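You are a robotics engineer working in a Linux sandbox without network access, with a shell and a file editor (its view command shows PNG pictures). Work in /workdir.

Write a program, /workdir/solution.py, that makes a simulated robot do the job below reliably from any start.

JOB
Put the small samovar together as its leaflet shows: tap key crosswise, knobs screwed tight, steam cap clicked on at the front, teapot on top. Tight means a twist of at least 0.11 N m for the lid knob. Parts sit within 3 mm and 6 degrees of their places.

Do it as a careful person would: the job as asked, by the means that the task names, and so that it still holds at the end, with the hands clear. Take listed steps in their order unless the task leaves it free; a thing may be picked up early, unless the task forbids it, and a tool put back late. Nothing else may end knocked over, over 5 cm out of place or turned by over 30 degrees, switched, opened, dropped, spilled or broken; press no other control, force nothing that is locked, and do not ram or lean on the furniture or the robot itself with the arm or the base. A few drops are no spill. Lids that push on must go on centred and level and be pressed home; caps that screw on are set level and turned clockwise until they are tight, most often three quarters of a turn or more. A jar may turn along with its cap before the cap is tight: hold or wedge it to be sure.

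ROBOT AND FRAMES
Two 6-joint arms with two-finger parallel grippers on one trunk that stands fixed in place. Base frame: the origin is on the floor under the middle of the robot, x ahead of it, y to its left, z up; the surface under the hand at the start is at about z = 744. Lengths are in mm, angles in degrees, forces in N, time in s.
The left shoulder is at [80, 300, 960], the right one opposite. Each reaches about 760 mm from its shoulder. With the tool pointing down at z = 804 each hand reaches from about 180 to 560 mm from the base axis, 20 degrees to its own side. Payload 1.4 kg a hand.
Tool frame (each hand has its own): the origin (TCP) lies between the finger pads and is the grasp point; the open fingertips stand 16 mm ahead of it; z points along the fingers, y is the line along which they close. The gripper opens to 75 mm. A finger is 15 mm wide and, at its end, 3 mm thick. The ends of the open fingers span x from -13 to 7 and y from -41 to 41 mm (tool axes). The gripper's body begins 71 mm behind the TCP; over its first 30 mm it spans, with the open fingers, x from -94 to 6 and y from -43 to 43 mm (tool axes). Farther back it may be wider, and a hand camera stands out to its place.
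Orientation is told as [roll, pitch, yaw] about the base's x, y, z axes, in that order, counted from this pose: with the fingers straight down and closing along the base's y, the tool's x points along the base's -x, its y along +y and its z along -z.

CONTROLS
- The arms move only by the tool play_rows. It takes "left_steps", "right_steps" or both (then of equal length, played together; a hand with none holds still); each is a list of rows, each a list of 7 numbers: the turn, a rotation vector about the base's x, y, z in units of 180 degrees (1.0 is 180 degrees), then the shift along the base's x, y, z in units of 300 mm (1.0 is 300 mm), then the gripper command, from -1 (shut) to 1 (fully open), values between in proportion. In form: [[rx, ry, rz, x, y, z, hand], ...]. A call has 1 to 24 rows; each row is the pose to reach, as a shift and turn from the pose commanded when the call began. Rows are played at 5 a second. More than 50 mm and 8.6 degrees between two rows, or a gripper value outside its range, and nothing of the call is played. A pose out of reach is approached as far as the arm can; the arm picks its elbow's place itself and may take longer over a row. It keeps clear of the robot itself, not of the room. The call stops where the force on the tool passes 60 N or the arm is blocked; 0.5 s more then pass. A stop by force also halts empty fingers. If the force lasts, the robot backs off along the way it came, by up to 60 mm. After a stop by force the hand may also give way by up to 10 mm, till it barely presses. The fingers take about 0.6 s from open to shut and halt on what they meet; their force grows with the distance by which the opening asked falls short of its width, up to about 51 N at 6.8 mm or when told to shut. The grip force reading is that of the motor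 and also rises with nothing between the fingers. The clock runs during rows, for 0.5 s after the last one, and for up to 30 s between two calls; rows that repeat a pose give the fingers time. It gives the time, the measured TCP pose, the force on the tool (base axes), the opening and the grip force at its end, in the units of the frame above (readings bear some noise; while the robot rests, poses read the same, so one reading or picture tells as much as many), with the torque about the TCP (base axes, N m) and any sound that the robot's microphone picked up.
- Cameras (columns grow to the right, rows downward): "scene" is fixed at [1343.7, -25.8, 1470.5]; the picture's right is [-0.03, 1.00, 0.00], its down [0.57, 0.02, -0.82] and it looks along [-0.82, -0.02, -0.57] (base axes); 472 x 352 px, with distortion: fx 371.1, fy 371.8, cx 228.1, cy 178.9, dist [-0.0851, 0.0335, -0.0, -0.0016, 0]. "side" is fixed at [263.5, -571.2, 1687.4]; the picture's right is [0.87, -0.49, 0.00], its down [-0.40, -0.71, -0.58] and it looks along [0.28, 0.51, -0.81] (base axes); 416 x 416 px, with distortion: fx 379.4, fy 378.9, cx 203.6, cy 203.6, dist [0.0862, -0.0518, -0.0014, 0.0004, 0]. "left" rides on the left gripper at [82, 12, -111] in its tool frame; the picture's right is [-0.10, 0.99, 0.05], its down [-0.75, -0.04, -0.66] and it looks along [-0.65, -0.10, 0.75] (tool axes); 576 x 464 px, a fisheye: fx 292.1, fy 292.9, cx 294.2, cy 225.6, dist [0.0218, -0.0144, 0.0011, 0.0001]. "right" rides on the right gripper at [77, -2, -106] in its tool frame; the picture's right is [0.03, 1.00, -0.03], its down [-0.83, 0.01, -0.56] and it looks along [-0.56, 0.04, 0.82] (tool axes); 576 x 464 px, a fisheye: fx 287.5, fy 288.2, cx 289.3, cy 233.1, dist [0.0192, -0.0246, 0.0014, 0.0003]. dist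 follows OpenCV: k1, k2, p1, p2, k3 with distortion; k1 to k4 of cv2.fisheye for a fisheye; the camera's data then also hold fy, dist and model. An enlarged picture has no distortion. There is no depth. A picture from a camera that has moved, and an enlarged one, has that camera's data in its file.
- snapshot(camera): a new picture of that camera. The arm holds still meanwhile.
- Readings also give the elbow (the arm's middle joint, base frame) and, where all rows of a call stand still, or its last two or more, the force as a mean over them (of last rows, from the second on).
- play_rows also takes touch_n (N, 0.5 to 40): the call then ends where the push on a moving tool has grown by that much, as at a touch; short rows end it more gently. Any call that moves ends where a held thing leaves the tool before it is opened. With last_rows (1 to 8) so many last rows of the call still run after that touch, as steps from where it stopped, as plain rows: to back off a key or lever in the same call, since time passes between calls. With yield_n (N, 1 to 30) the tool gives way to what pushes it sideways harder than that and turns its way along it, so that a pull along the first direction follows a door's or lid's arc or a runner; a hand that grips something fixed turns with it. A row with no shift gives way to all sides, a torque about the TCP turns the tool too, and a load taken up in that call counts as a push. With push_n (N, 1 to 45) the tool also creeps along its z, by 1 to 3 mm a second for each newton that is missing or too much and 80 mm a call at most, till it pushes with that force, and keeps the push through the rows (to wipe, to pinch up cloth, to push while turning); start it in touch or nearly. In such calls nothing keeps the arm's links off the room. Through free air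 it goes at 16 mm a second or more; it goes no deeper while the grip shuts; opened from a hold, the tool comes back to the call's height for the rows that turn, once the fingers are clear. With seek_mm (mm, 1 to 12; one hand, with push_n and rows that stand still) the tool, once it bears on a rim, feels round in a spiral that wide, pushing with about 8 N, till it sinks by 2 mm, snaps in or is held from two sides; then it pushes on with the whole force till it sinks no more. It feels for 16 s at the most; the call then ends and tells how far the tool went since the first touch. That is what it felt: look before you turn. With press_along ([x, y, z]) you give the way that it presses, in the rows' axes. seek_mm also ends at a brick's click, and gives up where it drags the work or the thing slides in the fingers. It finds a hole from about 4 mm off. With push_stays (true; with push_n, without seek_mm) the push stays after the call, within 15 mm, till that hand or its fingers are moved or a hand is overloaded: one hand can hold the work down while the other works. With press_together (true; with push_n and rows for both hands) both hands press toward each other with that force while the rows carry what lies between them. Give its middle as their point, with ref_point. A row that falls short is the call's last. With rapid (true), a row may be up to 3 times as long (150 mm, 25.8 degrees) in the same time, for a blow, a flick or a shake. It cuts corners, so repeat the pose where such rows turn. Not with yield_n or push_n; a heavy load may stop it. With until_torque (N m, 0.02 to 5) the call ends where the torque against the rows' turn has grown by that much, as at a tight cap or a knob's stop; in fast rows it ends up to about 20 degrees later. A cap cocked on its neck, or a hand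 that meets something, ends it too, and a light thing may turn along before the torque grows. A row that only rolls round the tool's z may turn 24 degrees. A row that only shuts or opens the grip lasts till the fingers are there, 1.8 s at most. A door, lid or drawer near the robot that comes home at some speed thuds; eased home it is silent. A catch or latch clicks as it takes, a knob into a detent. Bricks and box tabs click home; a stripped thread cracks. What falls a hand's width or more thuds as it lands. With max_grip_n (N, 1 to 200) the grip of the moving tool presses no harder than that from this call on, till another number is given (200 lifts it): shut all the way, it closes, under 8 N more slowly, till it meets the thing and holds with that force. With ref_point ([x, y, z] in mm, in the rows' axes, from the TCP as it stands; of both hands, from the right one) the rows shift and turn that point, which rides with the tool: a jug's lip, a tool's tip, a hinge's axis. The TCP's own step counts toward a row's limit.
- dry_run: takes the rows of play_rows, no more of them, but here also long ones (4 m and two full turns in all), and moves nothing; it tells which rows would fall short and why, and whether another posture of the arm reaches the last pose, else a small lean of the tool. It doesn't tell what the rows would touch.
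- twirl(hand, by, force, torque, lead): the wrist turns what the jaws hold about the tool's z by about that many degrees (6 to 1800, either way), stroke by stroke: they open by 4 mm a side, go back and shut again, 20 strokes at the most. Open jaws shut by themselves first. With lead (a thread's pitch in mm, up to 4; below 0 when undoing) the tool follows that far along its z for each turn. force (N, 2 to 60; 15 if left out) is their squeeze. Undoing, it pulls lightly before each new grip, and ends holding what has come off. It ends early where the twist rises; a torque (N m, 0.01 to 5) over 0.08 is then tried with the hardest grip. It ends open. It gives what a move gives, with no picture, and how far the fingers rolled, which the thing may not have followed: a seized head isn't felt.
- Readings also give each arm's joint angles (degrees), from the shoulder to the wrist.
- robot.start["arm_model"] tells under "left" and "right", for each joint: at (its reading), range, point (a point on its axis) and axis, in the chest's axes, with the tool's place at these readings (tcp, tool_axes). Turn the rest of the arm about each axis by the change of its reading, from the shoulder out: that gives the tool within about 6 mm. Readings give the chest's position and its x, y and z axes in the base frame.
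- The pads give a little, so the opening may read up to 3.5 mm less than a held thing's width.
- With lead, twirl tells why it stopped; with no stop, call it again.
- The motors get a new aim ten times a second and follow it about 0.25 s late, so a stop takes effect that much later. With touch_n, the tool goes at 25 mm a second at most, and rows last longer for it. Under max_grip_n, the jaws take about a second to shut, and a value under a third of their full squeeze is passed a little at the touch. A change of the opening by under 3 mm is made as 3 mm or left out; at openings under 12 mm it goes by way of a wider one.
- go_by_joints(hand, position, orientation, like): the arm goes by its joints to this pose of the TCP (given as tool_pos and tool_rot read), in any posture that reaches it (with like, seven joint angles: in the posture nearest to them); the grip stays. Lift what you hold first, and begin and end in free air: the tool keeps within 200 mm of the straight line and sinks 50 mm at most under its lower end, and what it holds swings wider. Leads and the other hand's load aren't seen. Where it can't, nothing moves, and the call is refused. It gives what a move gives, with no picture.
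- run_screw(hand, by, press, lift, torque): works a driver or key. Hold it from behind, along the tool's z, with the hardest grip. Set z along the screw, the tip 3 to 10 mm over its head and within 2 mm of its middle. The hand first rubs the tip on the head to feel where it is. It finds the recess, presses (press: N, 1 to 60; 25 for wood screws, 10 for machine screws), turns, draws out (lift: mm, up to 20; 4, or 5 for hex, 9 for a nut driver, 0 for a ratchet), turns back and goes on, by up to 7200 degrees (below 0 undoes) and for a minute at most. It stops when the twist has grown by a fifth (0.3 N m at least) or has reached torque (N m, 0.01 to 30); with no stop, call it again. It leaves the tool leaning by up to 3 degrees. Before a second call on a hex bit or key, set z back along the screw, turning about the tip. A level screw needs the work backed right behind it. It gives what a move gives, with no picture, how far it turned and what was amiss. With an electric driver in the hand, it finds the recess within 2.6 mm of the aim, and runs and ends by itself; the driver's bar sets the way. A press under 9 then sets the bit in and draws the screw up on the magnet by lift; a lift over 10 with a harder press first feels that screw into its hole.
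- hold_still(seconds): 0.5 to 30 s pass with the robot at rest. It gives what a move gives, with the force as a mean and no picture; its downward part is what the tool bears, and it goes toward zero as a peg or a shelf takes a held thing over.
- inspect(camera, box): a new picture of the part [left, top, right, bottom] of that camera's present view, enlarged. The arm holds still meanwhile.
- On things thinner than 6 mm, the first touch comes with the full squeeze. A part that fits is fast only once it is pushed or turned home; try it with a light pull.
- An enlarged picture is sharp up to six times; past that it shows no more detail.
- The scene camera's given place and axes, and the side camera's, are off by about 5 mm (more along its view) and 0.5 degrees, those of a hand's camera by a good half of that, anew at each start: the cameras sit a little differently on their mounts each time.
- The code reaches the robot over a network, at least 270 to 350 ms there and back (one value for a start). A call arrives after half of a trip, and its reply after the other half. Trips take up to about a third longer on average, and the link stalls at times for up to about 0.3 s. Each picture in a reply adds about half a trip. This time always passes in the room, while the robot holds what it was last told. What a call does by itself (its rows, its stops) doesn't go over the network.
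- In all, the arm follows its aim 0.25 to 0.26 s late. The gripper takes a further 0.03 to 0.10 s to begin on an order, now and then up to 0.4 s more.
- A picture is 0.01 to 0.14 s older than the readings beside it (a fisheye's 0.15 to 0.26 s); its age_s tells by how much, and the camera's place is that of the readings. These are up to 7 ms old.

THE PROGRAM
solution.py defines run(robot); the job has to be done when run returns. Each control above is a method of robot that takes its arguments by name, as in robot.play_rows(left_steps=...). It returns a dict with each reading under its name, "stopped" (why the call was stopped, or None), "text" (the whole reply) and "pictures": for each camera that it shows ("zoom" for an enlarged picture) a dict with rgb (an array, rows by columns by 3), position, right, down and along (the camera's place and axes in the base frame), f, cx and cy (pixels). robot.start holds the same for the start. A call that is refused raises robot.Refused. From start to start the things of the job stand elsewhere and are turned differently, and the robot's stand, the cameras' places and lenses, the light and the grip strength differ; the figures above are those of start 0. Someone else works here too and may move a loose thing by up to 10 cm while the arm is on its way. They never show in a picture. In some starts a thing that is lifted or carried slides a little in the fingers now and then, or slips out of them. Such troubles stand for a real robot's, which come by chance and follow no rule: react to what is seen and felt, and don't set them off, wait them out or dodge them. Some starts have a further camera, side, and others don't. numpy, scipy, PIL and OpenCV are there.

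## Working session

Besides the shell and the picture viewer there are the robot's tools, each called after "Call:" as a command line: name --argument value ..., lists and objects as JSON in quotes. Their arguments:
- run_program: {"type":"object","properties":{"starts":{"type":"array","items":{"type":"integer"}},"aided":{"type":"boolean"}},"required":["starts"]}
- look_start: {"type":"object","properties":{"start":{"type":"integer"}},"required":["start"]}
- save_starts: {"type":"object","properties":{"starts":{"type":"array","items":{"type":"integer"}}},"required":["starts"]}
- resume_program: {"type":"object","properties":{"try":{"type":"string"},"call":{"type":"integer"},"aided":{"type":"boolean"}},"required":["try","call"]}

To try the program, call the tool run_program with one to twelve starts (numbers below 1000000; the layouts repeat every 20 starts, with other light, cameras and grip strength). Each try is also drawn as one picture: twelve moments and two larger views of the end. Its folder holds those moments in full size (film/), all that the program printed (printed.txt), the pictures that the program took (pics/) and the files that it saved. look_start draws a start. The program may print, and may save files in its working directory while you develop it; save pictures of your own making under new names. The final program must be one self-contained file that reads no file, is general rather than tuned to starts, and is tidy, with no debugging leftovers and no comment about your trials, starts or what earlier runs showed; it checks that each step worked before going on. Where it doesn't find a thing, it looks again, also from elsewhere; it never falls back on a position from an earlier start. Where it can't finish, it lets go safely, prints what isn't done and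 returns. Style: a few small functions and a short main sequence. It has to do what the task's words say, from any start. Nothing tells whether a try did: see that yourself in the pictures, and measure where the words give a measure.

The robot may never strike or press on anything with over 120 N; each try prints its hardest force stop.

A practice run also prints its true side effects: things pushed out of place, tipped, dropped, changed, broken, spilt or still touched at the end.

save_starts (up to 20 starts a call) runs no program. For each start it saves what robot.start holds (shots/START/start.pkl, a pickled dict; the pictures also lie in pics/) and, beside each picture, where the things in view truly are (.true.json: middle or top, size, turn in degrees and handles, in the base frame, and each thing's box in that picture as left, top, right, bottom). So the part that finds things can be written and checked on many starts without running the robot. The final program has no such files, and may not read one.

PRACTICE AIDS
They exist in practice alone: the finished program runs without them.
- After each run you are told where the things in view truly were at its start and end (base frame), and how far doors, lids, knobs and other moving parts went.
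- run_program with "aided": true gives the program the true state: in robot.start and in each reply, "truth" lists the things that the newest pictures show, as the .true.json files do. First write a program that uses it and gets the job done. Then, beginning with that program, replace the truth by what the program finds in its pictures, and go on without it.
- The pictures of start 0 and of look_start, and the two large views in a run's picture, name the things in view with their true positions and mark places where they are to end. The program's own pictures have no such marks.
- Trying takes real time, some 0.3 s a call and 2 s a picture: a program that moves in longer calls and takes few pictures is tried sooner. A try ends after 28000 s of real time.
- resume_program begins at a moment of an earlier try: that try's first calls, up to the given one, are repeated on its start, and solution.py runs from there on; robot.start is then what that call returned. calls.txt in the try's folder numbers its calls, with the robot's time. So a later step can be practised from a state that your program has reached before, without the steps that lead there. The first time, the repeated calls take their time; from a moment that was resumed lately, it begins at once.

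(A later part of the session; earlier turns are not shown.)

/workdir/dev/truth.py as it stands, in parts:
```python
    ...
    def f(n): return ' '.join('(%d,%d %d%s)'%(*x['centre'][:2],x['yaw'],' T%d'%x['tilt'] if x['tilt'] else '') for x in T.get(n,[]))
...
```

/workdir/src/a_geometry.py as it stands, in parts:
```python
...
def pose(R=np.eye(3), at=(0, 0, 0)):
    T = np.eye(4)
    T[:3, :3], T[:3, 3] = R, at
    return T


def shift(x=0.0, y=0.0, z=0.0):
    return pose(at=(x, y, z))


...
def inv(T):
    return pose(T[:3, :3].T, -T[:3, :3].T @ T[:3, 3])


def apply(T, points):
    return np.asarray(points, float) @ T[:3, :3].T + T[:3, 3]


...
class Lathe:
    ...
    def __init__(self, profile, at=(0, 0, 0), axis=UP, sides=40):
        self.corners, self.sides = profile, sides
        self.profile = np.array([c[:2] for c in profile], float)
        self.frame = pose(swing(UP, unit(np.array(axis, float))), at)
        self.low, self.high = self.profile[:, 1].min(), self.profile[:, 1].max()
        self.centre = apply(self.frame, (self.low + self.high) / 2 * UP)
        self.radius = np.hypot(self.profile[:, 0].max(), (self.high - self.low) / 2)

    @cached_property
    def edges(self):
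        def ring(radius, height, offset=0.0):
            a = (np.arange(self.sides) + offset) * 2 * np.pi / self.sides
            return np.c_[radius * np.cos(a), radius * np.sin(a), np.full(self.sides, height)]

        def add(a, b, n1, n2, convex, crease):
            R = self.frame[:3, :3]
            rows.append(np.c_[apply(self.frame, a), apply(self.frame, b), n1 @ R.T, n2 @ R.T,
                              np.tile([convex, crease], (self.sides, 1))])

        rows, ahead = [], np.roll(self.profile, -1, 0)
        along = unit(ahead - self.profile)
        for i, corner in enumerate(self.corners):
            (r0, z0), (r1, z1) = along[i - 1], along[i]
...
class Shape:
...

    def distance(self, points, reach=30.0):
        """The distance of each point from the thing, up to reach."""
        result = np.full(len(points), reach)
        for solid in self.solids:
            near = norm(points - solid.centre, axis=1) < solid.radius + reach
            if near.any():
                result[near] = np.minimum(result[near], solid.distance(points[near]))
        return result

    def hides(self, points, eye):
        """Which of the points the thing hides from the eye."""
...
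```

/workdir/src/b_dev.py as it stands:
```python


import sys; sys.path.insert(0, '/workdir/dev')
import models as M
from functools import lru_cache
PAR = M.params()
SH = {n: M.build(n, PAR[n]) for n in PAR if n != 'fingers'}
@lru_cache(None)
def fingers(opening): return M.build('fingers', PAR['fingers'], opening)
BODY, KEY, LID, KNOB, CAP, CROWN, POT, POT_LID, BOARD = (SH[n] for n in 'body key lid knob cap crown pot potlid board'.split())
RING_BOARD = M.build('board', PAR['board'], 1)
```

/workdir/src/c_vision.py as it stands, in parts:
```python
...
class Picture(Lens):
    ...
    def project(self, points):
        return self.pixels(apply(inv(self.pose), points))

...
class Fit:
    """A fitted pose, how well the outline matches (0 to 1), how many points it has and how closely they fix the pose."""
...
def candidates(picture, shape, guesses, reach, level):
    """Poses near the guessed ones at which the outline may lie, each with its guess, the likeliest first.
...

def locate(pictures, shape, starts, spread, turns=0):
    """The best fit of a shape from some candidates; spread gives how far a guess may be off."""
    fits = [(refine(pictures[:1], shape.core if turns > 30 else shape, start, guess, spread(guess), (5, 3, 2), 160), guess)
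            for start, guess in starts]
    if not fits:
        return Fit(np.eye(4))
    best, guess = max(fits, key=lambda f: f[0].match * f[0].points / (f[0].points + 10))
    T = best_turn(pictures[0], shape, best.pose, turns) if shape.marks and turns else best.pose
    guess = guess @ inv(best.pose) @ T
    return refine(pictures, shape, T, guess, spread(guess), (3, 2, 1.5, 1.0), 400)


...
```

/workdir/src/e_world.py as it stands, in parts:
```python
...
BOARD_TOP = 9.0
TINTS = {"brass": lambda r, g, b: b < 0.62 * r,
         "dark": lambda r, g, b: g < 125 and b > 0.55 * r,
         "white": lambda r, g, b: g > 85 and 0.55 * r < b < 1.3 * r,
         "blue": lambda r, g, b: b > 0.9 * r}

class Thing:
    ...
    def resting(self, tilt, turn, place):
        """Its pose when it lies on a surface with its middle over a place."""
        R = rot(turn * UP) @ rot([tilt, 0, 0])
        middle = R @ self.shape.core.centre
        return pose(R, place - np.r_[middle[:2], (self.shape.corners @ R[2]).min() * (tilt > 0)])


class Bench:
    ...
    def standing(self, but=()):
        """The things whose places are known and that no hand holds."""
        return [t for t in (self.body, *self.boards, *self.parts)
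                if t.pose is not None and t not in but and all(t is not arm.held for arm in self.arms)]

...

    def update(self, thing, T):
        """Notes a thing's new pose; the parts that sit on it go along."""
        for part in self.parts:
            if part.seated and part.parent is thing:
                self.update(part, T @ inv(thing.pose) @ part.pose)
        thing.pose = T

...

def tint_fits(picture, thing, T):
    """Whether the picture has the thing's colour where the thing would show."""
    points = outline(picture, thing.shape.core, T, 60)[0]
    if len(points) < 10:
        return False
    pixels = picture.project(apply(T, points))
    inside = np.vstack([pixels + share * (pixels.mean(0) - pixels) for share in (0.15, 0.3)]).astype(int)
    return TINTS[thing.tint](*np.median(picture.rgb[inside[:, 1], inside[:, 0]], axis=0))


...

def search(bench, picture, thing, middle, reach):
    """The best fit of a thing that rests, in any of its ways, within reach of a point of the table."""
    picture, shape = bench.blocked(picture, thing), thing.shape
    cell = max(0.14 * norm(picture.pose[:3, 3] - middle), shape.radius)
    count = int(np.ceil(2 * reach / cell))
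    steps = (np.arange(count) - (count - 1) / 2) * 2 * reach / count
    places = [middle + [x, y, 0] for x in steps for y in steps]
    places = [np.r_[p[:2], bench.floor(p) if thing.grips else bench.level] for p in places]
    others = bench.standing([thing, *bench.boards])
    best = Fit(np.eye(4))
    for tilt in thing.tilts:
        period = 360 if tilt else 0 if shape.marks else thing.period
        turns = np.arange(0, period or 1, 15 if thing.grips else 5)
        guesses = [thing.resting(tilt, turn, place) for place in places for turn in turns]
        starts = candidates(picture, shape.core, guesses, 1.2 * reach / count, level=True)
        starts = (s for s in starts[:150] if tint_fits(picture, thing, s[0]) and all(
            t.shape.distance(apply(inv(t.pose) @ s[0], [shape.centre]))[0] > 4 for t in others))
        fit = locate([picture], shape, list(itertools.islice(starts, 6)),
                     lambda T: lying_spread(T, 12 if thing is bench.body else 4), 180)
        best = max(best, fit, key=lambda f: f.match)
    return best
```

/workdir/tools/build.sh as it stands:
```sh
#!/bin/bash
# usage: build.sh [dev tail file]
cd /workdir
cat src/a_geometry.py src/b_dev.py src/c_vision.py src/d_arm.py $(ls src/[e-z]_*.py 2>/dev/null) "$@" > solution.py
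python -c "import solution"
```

View /tmp/o.jpg

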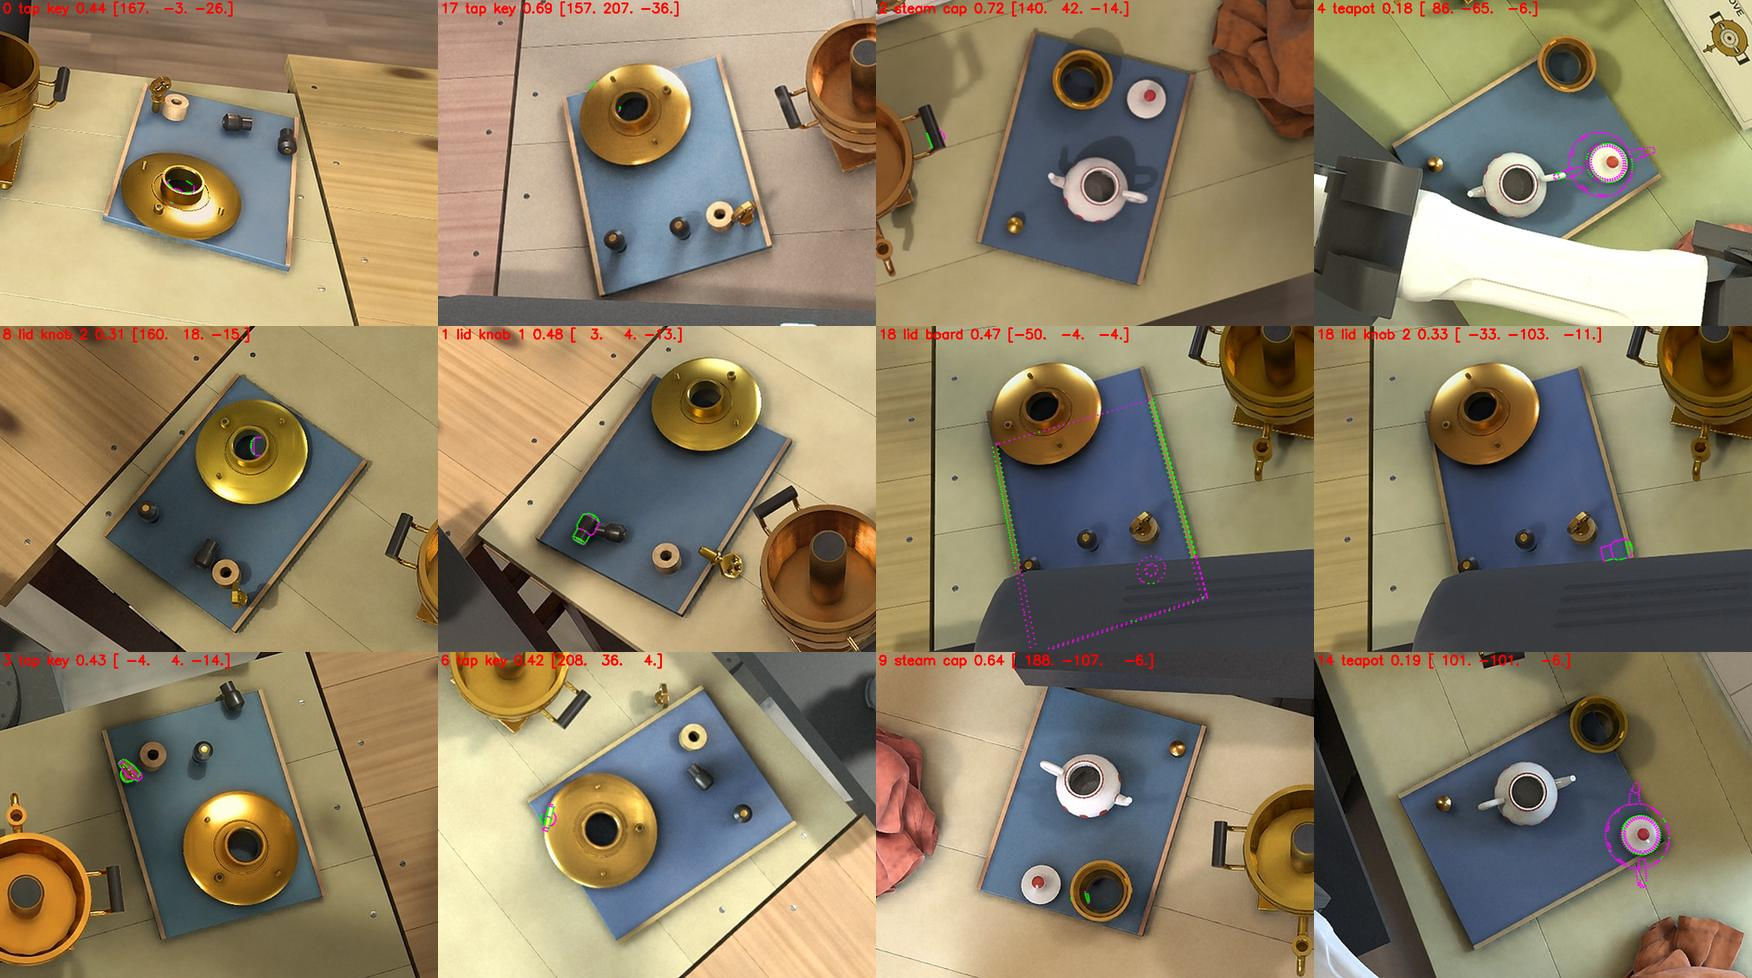

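```bash
cd /workdir; python - <<'E'
s=open('src/c_vision.py').read()
s=s.replace('''def locate(pictures, shape, starts, spread, turns=0):
    """The best fit of a shape from some candidates; spread gives how far a guess may be off."""''','''def locate(pictures, shape, starts, spread, turns=0, merit=lambda fit: fit.match * fit.points / (fit.points + 10)):
    """The best fit of a shape from some candidates; spread gives how far a guess may be off."""''')
s=s.replace("key=lambda f: f[0].match * f[0].points / (f[0].points + 10))","key=lambda f: merit(f[0]))")
open('src/c_vision.py','w').write(s)
s=open('src/e_world.py').read()
a=s.index("def tint_fits"); b=s.index("def search(")
s=s[:a]+'''def likeness(picture, thing, T):
    """From 0 to 1: how much of a thing would be in sight at this pose, and how far the picture has its colour there."""
    points = apply(T, thing.shape.core.skin)
    pixels = picture.project(points)
    seen = ((pixels > 0) & (pixels < picture.size - 1)).all(1)
    for shape, place in picture.blockers:
        seen[seen] = ~shape.hides(apply(inv(place), points[seen]), apply(inv(place), picture.pose[:3, 3]))
    u, v = np.round(pixels[seen]).astype(int).T
    return min(TINTS[thing.tint](*picture.rgb[v, u].T.astype(float)).sum() / len(points) / 0.7, 1.0)


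def resting_spread(T, height=0.8):
    """How far the pose of a thing that rests on the table may be from one that was guessed."""
    return [30, 30, height, 1.5, 1.5, 30] if T[2, 2] > 0.99 else [30, 30, 2.5, 10, 10, 20]


'''+s[b:]
a=s.index("    others = bench.standing([thing")
s=s[:a]+'''    best = Fit(np.eye(4))
    for tilt in thing.tilts:
        period = 360 if tilt else 0 if shape.marks else thing.period
        turns = np.arange(0, period or 1, 15 if thing.grips else 5)
        guesses = [thing.resting(tilt, turn, place) for place in places for turn in turns]
        starts = []
        for T, _ in candidates(picture, shape.core, guesses, 1.2 * reach / count, level=True)[:200]:
            if len(starts) < 8 and likeness(picture, thing, T) > 0.5:
                starts.append(2 * [bench.grounded(thing, T, picture.pose[:3, 3])])
        fit = locate([picture], shape, starts, lambda T: resting_spread(T, 12 if thing is bench.body else 0.8), 180,
                     lambda f: f.match * likeness(picture, thing, f.pose))
        fit.match *= likeness(picture, thing, fit.pose)
        best = max(best, fit, key=lambda f: f.match)
    return best
'''
s=s.replace("bench.floor(p) if thing.grips else bench.level] for p in places]","bench.level + BOARD_TOP * bool(thing.grips)] for p in places]")
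s=s.replace('''    def update(self, thing, T):''','''    def grounded(self, thing, T, eye):
        """A pose moved along the line of sight till the thing rests on what is under it."""
        line = apply(T, thing.shape.centre) - eye
        floor = self.floor(eye + line) if thing.grips else self.level
        return shift(*(line * (floor - apply(T, thing.shape.corners)[:, 2].min()) / line[2] * bool(thing.grips))) @ T

    def update(self, thing, T):''').replace('''        floor = self.floor(eye + line) if thing.grips else self.level
        return shift(*(line * (floor - apply(T, thing.shape.corners)[:, 2].min()) / line[2] * bool(thing.grips))) @ T''','''        drop = self.floor(eye + line) - apply(T, thing.shape.corners)[:, 2].min()
        return shift(*(line * drop / line[2])) @ T if thing.grips else T''')
s=s.replace('''"dark": lambda r, g, b: g < 125 and b > 0.55 * r,
         "white": lambda r, g, b: g > 85 and 0.55 * r < b < 1.3 * r,
         "blue": lambda r, g, b: b > 0.9 * r}''','''"dark": lambda r, g, b: (g < 125) & (b > 0.55 * r) & (b < 1.35 * r + 8),
         "white": lambda r, g, b: (g > 70) & (b > 0.55 * r) & (b < 1.3 * r),
         "blue": lambda r, g, b: b > 1.25 * r}''')
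open('src/e_world.py','w').write(s)
s=open('src/a_geometry.py').read()
s=s.replace('''    def distance(self, points, reach=30.0):''','''    @cached_property
    def skin(self):
        """Some points spread through the thing's material."""
        points = self.centre + self.radius * np.random.default_rng(0).uniform(-1, 1, (20000, 3))
        return points[self.distance(points) < 0][:80]

    def distance(self, points, reach=30.0):''')
open('src/a_geometry.py','w').write(s)
E
tools/build.sh; rm -rf /tmp/bad; mkdir /tmp/bad; (python dev/t_find.py 0 scene side > /tmp/a.txt 2>&1 & python dev/t_find.py 1 scene side > /tmp/b.txt 2>&1; wait; cat /tmp/a.txt /tmp/b.txt | sed 's/movar/S/; s/board/B/g; s/eapot/P/; s/crown/C/; s/tlid/t/; s/nob/k/g; s/pkey/K/; s/mcap/c/; s/0\././g')
```

```text
0 scene S:.54 B:.00!(974,109,0) B:.00!(913,-86,0) lid:.51!(17,0,1) P:.37!(22,-1,0) C:.61!(19,0,1) t:.52!(20,0,0) k1:.54!(17,0,1) k2:.49!(16,0,0) K:.39!(17,-0,0) c:.68!(22,0,0)  7s
0 side S:.56 B:.33 B:.35!(9,-0,0) lid:.51 P:.54 C:.60 t:.74 k1:.55 k2:.48 K:.43 c:.71  7s
12 scene S:.59 B:.57 P:.43 C:.44 t:.67 c:.64  2s
12 side S:.58 B:.37 P:.40 C:.69 t:.54 c:.61  3s
17 scene S:.61 B:.45!(9,179,1) B:.62 lid:.53 P:.48 C:.50 t:.70 k1:.45 k2:.44 K:.31 c:.72  7s
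17 side S:.54 B:.00!(857,68,0) B:.38 lid:.47!(17,4,0) P:.40 C:.65 t:.46 k1:.61!(16,0,0) k2:.20!(91,0,90) K:.45!(16,-0,0) c:.66  6s
2 scene S:.65 B:.41!(8,-180,0) B:.63 lid:.60 P:.53 C:.51 t:.69 k1:.42 k2:.39 K:.29 c:.49  6s
2 side S:.54 B:.42 B:.00!(984,-51,0) lid:.50 P:.11!(174,136,0) C:.40!(15,0,0) t:.42!(214,0,127) k1:.55 k2:.54 K:.43 c:.29!(261,0,91)  6s
4 scene S:.62 B:.43 B:.35 lid:.62 P:.60 C:.58 t:.79 k1:.56 k2:.47 K:.32 c:.47  6s
4 side S:.57 B:.00!(846,106,0) B:.00!(912,-72,0) lid:.49!(16,-1,1) P:.46!(17,0,0) C:.60!(18,0,0) t:.53!(18,0,0) k1:.56!(15,0,1) k2:.45!(15,0,-2) K:.44!(17,0,0) c:.61!(16,0,0)  6s
8 scene S:.66 B:.35!(9,179,1) B:.73 lid:.64 P:.50 C:.61 t:.80 k1:.48 k2:.30!(158,0,3) K:.38 c:.58  5s
8 side S:.48 B:.24!(5,-179,0) B:.00!(895,-73,0) lid:.46 P:.14!(138,49,0) C:.53!(15,0,1) t:.51!(14,0,1) k1:.54 k2:.20!(14,0,91) K:.22!(186,-66,0) c:.26!(139,0,89)  6s
1 scene S:.61 B:.31 B:.20 lid:.52 P:.54 C:.54 t:.82 k1:.50 k2:.46 K:.33!(15,0,-21) c:.61  6s
1 side S:.54!(0,-180,0) B:.17!(37,-1,2) B:.00!(896,80,0) lid:.45!(60,-2,1) P:.41!(62,-1,0) C:.57!(62,0,1) t:.65!(60,0,0) k1:.38!(61,0,-3) k2:.30!(49,0,-5) K:.16!(40,0,-121) c:.80!(60,0,0)  8s
14 scene S:.63 B:.38!(9,180,1) B:.68 lid:.62 P:.51 C:.59 t:.84 k1:.45 k2:.45 K:.40 c:.72  5s
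14 side S:.54!(0,-180,0) B:.00!(875,85,0) B:.40!(67,-1,1) lid:.00!(928,144,0) P:.49!(65,0,0) C:.59!(65,0,0) t:.49!(66,0,0) k1:.21!(302,0,90) k2:.24!(321,0,89) K:.40!(60,0,0) c:.71!(66,0,0)  6s
18 scene S:.63 B:.38!(47,0,1) B:.54 lid:.42!(16,-0,1) P:.53 C:.56 t:.74 k1:.44 k2:.25!(193,0,90) K:.41 c:.46  5s
18 side S:.57 B:.34!(7,-180,0) B:.27!(13,-0,1) lid:.56 P:.42 C:.65 t:.51 k1:.55 k2:.55 K:.45 c:.67  8s
3 scene S:.71 B:.25!(6,-179,1) B:.66 lid:.62 P:.43 C:.62 t:.84 k1:.59 k2:.29!(220,0,90) K:.41 c:.64  6s
3 side S:.56 B:.40!(5,-180,0) B:.53 lid:.48 P:.58 C:.59 t:.67 k1:.64 k2:.52 K:.39 c:.69  6s
6 scene S:.62 B:.54 B:.51 lid:.53 P:.49 C:.55 t:.69 k1:.45 k2:.43 K:.39 c:.53  5s
6 side S:.23 B:.31!(9,-179,1) B:.40 lid:.44 P:.50 C:.48 t:.58 k1:.52 k2:.47 K:.44 c:.63  6s
9 scene S:.64 B:.42 B:.53 lid:.61 P:.50 C:.62 t:.81 k1:.49 k2:.48 K:.41 c:.63  5s
9 side S:.43!(0,90,0) B:.00!(848,103,0) B:.27!(47,0,0) lid:.30!(44,0,0) P:.47!(48,0,0) C:.10!(145,0,0) t:.31!(48,0,0) k1:.48!(42,0,0) k2:.49!(42,0,-1) K:.39!(43,0,0) c:.61!(47,0,0)  6s
```

```bash
cd /workdir && ls -la . src dev tools && wc -l src/*.py dev/*.py && cat tools/build.sh
```

```text
.:
total 72
drwxr-xr-x  9 agent agent  4096 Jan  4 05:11 .
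drwxr-xr-x 22 root  root   4096 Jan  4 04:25 ..
drwxr-xr-x  3 agent agent  4096 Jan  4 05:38 dev
drwxr-xr-x  2 agent agent  4096 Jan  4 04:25 pics
drwxr-xr-x 22 agent agent  4096 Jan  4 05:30 runs
drwxr-xr-x 62 agent agent  4096 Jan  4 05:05 shots
-rw-r--r--  1 agent agent 34861 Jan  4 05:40 solution.py
drwxr-xr-x  2 agent agent  4096 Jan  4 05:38 src
drwxr-xr-x  3 agent agent  4096 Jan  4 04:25 start0
drwxr-xr-x  2 agent agent  4096 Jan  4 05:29 tools

dev:
total 68
drwxr-xr-x 3 agent agent 4096 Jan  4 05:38 .
drwxr-xr-x 9 agent agent 4096 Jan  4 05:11 ..
drwxr-xr-x 2 agent agent 4096 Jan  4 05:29 __pycache__
-rw-r--r-- 1 agent agent 3974 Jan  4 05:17 bundle.py
-rw-r--r-- 1 agent agent 1628 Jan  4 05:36 calib.py
-rw-r--r-- 1 agent agent  187 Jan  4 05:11 core.py
-rw-r--r-- 1 agent agent 1049 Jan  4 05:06 geo.py
-rw-r--r-- 1 agent agent 5518 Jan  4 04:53 lib.py
-rw-r--r-- 1 agent agent 7477 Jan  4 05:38 models.py
-rw-r--r-- 1 agent agent 2703 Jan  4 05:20 params.json
-rw-r--r-- 1 agent agent 1259 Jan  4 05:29 proxy.py
-rw-r--r-- 1 agent agent 2387 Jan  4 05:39 t_find.py
-rw-r--r-- 1 agent agent  887 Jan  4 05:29 t_survey.py
-rw-r--r-- 1 agent agent  888 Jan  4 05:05 truth.py
-rw-r--r-- 1 agent agent 1653 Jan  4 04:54 vis.py

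src:
total 52
drwxr-xr-x 2 agent agent  4096 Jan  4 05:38 .
drwxr-xr-x 9 agent agent  4096 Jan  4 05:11 ..
-rw-r--r-- 1 agent agent  8902 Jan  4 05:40 a_geometry.py
-rw-r--r-- 1 agent agent   442 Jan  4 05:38 b_dev.py
-rw-r--r-- 1 agent agent 11489 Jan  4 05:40 c_vision.py
-rw-r--r-- 1 agent agent  6890 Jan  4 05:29 d_arm.py
-rw-r--r-- 1 agent agent  7138 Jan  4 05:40 e_world.py

tools:
total 16
drwxr-xr-x 2 agent agent 4096 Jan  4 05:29 .
drwxr-xr-x 9 agent agent 4096 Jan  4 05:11 ..
-rwxr-xr-x 1 agent agent  202 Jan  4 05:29 build.sh
-rw-r--r-- 1 agent agent  527 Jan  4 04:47 mont.py
  231 src/a_geometry.py
   11 src/b_dev.py
  224 src/c_vision.py
  134 src/d_arm.py
  132 src/e_world.py
   67 dev/bundle.py
   30 dev/calib.py
    4 dev/core.py
   19 dev/geo.py
  112 dev/lib.py
   97 dev/models.py
   23 dev/proxy.py
   34 dev/t_find.py
   16 dev/t_survey.py
   16 dev/truth.py
   26 dev/vis.py
 1176 total
#!/bin/bash
# usage: build.sh [dev tail file]
cd /workdir
cat src/a_geometry.py src/b_dev.py src/c_vision.py src/d_arm.py $(ls src/[e-z]_*.py 2>/dev/null) "$@" > solution.py
python -c "import solution"
```

```bash
cd /workdir && cat src/a_geometry.py src/b_dev.py
```

```text
"""Puts the small samovar together in the order of its leaflet.

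Every part is a simple solid model. Its outline is fitted to enlarged pictures of the hands' cameras, which tells where
the part lies from the fingers, whatever the motors read. Lengths are in mm, angles in degrees, poses are 4 x 4 matrices.
"""
import copy
import itertools
from functools import cached_property

import cv2
import numpy as np
from scipy.spatial import ConvexHull
from scipy.spatial.transform import Rotation

UP = np.array([0.0, 0.0, 1.0])
HANDS = ("left", "right")
norm = np.linalg.norm


class Trouble(Exception):
    """A step has not worked."""


# ---------------------------------------------------------------- poses

def rot(vector):
    return Rotation.from_rotvec(np.radians(vector)).as_matrix()


def rotvec(R):
    return np.degrees(Rotation.from_matrix(R[:3, :3]).as_rotvec())


def pose(R=np.eye(3), at=(0, 0, 0)):
    T = np.eye(4)
    T[:3, :3], T[:3, 3] = R, at
    return T


def shift(x=0.0, y=0.0, z=0.0):
    return pose(at=(x, y, z))


def spin(angle):
    return pose(rot(angle * UP))


def inv(T):
    return pose(T[:3, :3].T, -T[:3, :3].T @ T[:3, 3])


def apply(T, points):
    return np.asarray(points, float) @ T[:3, :3].T + T[:3, 3]


def unit(v):
    return v / (norm(v, axis=-1, keepdims=True) + 1e-12)


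def wrap(angle, period=360):
    return (angle + period / 2) % period - period / 2


def heading(v):
    return np.degrees(np.arctan2(v[1], v[0]))


def angle_between(a, b):
    return np.degrees(np.arctan2(norm(np.cross(a, b)), np.dot(a, b)))


def swing(a, b):
    """The least rotation that takes direction a to direction b."""
    return rot(unit(np.cross(a, b)) * angle_between(a, b))


def moved(T, step):
    """T shifted by step[:3] and turned about its own origin by step[3:], both in the outer axes."""
    return pose(rot(step[3:]) @ T[:3, :3], T[:3, 3] + step[:3])


def gap(A, B):
    """The step that moves pose A to pose B."""
    return np.r_[B[:3, 3] - A[:3, 3], rotvec(B[:3, :3] @ A[:3, :3].T)]


# ---------------------------------------------------------------- solids
# A solid has a bounding ball, a signed distance and edges. An edge is a row of: its two ends, the normals of its two
# faces, whether it is convex and whether it is a crease.

class Lathe:
    """A profile of (radius, height), running anticlockwise, turned about an axis.

    A third number in a corner says whether the corner shows as a line; without it, sharp corners do.
    """

    def __init__(self, profile, at=(0, 0, 0), axis=UP, sides=40):
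        self.corners, self.sides = profile, sides
        self.profile = np.array([c[:2] for c in profile], float)
        self.frame = pose(swing(UP, unit(np.array(axis, float))), at)
        self.low, self.high = self.profile[:, 1].min(), self.profile[:, 1].max()
        self.centre = apply(self.frame, (self.low + self.high) / 2 * UP)
        self.radius = np.hypot(self.profile[:, 0].max(), (self.high - self.low) / 2)

    @cached_property
    def edges(self):
        def ring(radius, height, offset=0.0):
            a = (np.arange(self.sides) + offset) * 2 * np.pi / self.sides
            return np.c_[radius * np.cos(a), radius * np.sin(a), np.full(self.sides, height)]

        def add(a, b, n1, n2, convex, crease):
            R = self.frame[:3, :3]
            rows.append(np.c_[apply(self.frame, a), apply(self.frame, b), n1 @ R.T, n2 @ R.T,
                              np.tile([convex, crease], (self.sides, 1))])

        rows, ahead = [], np.roll(self.profile, -1, 0)
        along = unit(ahead - self.profile)
        for i, corner in enumerate(self.corners):
            (r0, z0), (r1, z1) = along[i - 1], along[i]
            if corner[0] > 0:
                crease = corner[2] if len(corner) > 2 else r0 * r1 + z0 * z1 < 0.9
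                add(ring(*corner[:2]), ring(*corner[:2], 1), ring(z0, -r0, 0.5), ring(z1, -r1, 0.5),
                    r0 * z1 - z0 * r1 > -1e-6, crease)
            if z1 > 0.05:
                add(ring(*corner[:2]), ring(*ahead[i]), ring(z1, -r1, -0.5), ring(z1, -r1, 0.5), True, False)
        return np.vstack(rows)

    @cached_property
    def field(self):
        size = np.ceil([4 * (self.high - self.low) + 240, 4 * self.profile[:, 0].max() + 120]).astype(int)
        mask = np.zeros(size, np.uint8)
        cv2.fillPoly(mask, [np.round(64 * (self.profile - [0, self.low - 30])).astype(np.int32)], 1, shift=4)
        return (cv2.distanceTransform(1 - mask, cv2.DIST_L2, 5) - np.maximum(
            cv2.distanceTransform(mask, cv2.DIST_L2, 5) - 1, 0)) / 4

    def distance(self, points):
        q = apply(inv(self.frame), points)
        row, column = 4 * (q[..., 2] - self.low + 30) + 0.5, 4 * np.hypot(q[..., 0], q[..., 1]) + 0.5
        rows, columns = self.field.shape
        return self.field[np.clip(row, 0, rows - 1).astype(int), np.minimum(column, columns - 1).astype(int)]


class Hull:
    """The convex solid round some points."""

    def __init__(self, points):
        points = np.array(points, float)
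        hull = ConvexHull(points)
        self.planes = np.unique(hull.equations.round(5), axis=0)
        self.centre = (points.min(0) + points.max(0)) / 2
        self.radius = norm(points - self.centre, axis=1).max()
        normal = hull.equations[:, :3]
        self.edges = np.array([
            np.r_[points[np.delete(hull.simplices[i], k)].ravel(), normal[i], normal[j], 1, normal[i] @ normal[j] < 0.9]
            for i, around in enumerate(hull.neighbors) for k, j in enumerate(around)
            if i < j and normal[i] @ normal[j] < 0.9999])

    def distance(self, points):
        return (points @ self.planes[:, :3].T + self.planes[:, 3]).max(-1)


def box(xs, ys, zs):
    return Hull(list(itertools.product(xs, ys, zs)))


def rod(a, b, radius, end_radius=None, ends=1):
    """A round bar from a to b; ends tells whether its ends show as lines."""
    length = norm(np.subtract(b, a))
    profile = [(0, 0), (radius, 0, ends), (end_radius or radius, length, ends), (0, length)]
    return Lathe(profile, a, np.subtract(b, a), 24)


def tube(points):
    """A bent bar through points of (x, y, z, radius)."""
    return [rod(a[:3], b[:3], a[3], b[3], 0) for a, b in zip(points, points[1:])]


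class Shape:
    """A thing made of solids.

    Its marks are the solids that show how an otherwise round thing is turned. Its bulk only takes up room.
    """

    def __init__(self, *solids, marks=(), bulk=()):
        self.solids = [*solids, *marks, *bulk]
        self.edges = np.vstack([s.edges for s in (*solids, *marks)])
        self.core = Shape(*solids) if marks else self
        self.marks = Shape(*marks, bulk=solids) if marks else None
        corners = np.vstack([self.edges[:, :3], self.edges[:, 3:6]])
        self.centre = (corners.min(0) + corners.max(0)) / 2
        self.corners = corners[ConvexHull(corners).vertices]
        self.radius = norm(self.corners - self.centre, axis=1).max()

    @cached_property
    def balls(self):
        """Rows of (x, y, z, radius) that fill the thing."""
        step = self.radius / 4.5
        grid = self.centre + step * np.array(list(itertools.product(range(-5, 6), repeat=3)))
        depth = self.distance(grid)
        return np.c_[grid, 0.6 * step - np.maximum(depth, 0)][depth < 0.55 * step]

    @cached_property
    def skin(self):
        """Some points spread through the thing's material."""
        points = self.centre + self.radius * np.random.default_rng(0).uniform(-1, 1, (20000, 3))
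        return points[self.distance(points) < 0][:80]

    def distance(self, points, reach=30.0):
        """The distance of each point from the thing, up to reach."""
        result = np.full(len(points), reach)
        for solid in self.solids:
            near = norm(points - solid.centre, axis=1) < solid.radius + reach
            if near.any():
                result[near] = np.minimum(result[near], solid.distance(points[near]))
        return result

    def hides(self, points, eye):
        """Which of the points the thing hides from the eye."""
        hidden = np.zeros(len(points), bool)
        way, length = unit(eye - points), norm(eye - points, axis=1)
        for solid in self.solids:
            middle = ((solid.centre - points) * way).sum(1)
            half = solid.radius ** 2 - ((solid.centre - points) ** 2).sum(1) + middle ** 2
            half = np.sqrt(np.maximum(half, 0))
            first, last = np.maximum(middle - half, 0), np.minimum(middle + half, length)
            test = np.flatnonzero((last > first) & ~hidden)
            if len(test):
                steps = np.linspace(0, 1, int(np.clip(solid.radius, 12, 48))) ** 1.4
                depth = first[test, None] + (last - first)[test, None] * steps
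                hidden[test] = solid.distance(points[test, None] + depth[..., None] * way[test, None]).min(1) < -0.4
        return hidden


import sys; sys.path.insert(0, '/workdir/dev')
import models as M
from functools import lru_cache
PAR = M.params()
SH = {n: M.build(n, PAR[n]) for n in PAR if n != 'fingers'}
@lru_cache(None)
def fingers(opening): return M.build('fingers', PAR['fingers'], opening)
BODY, KEY, LID, KNOB, CAP, CROWN, POT, POT_LID, BOARD = (SH[n] for n in 'body key lid knob cap crown pot potlid board'.split())
RING_BOARD = M.build('board', PAR['board'], 1)
```

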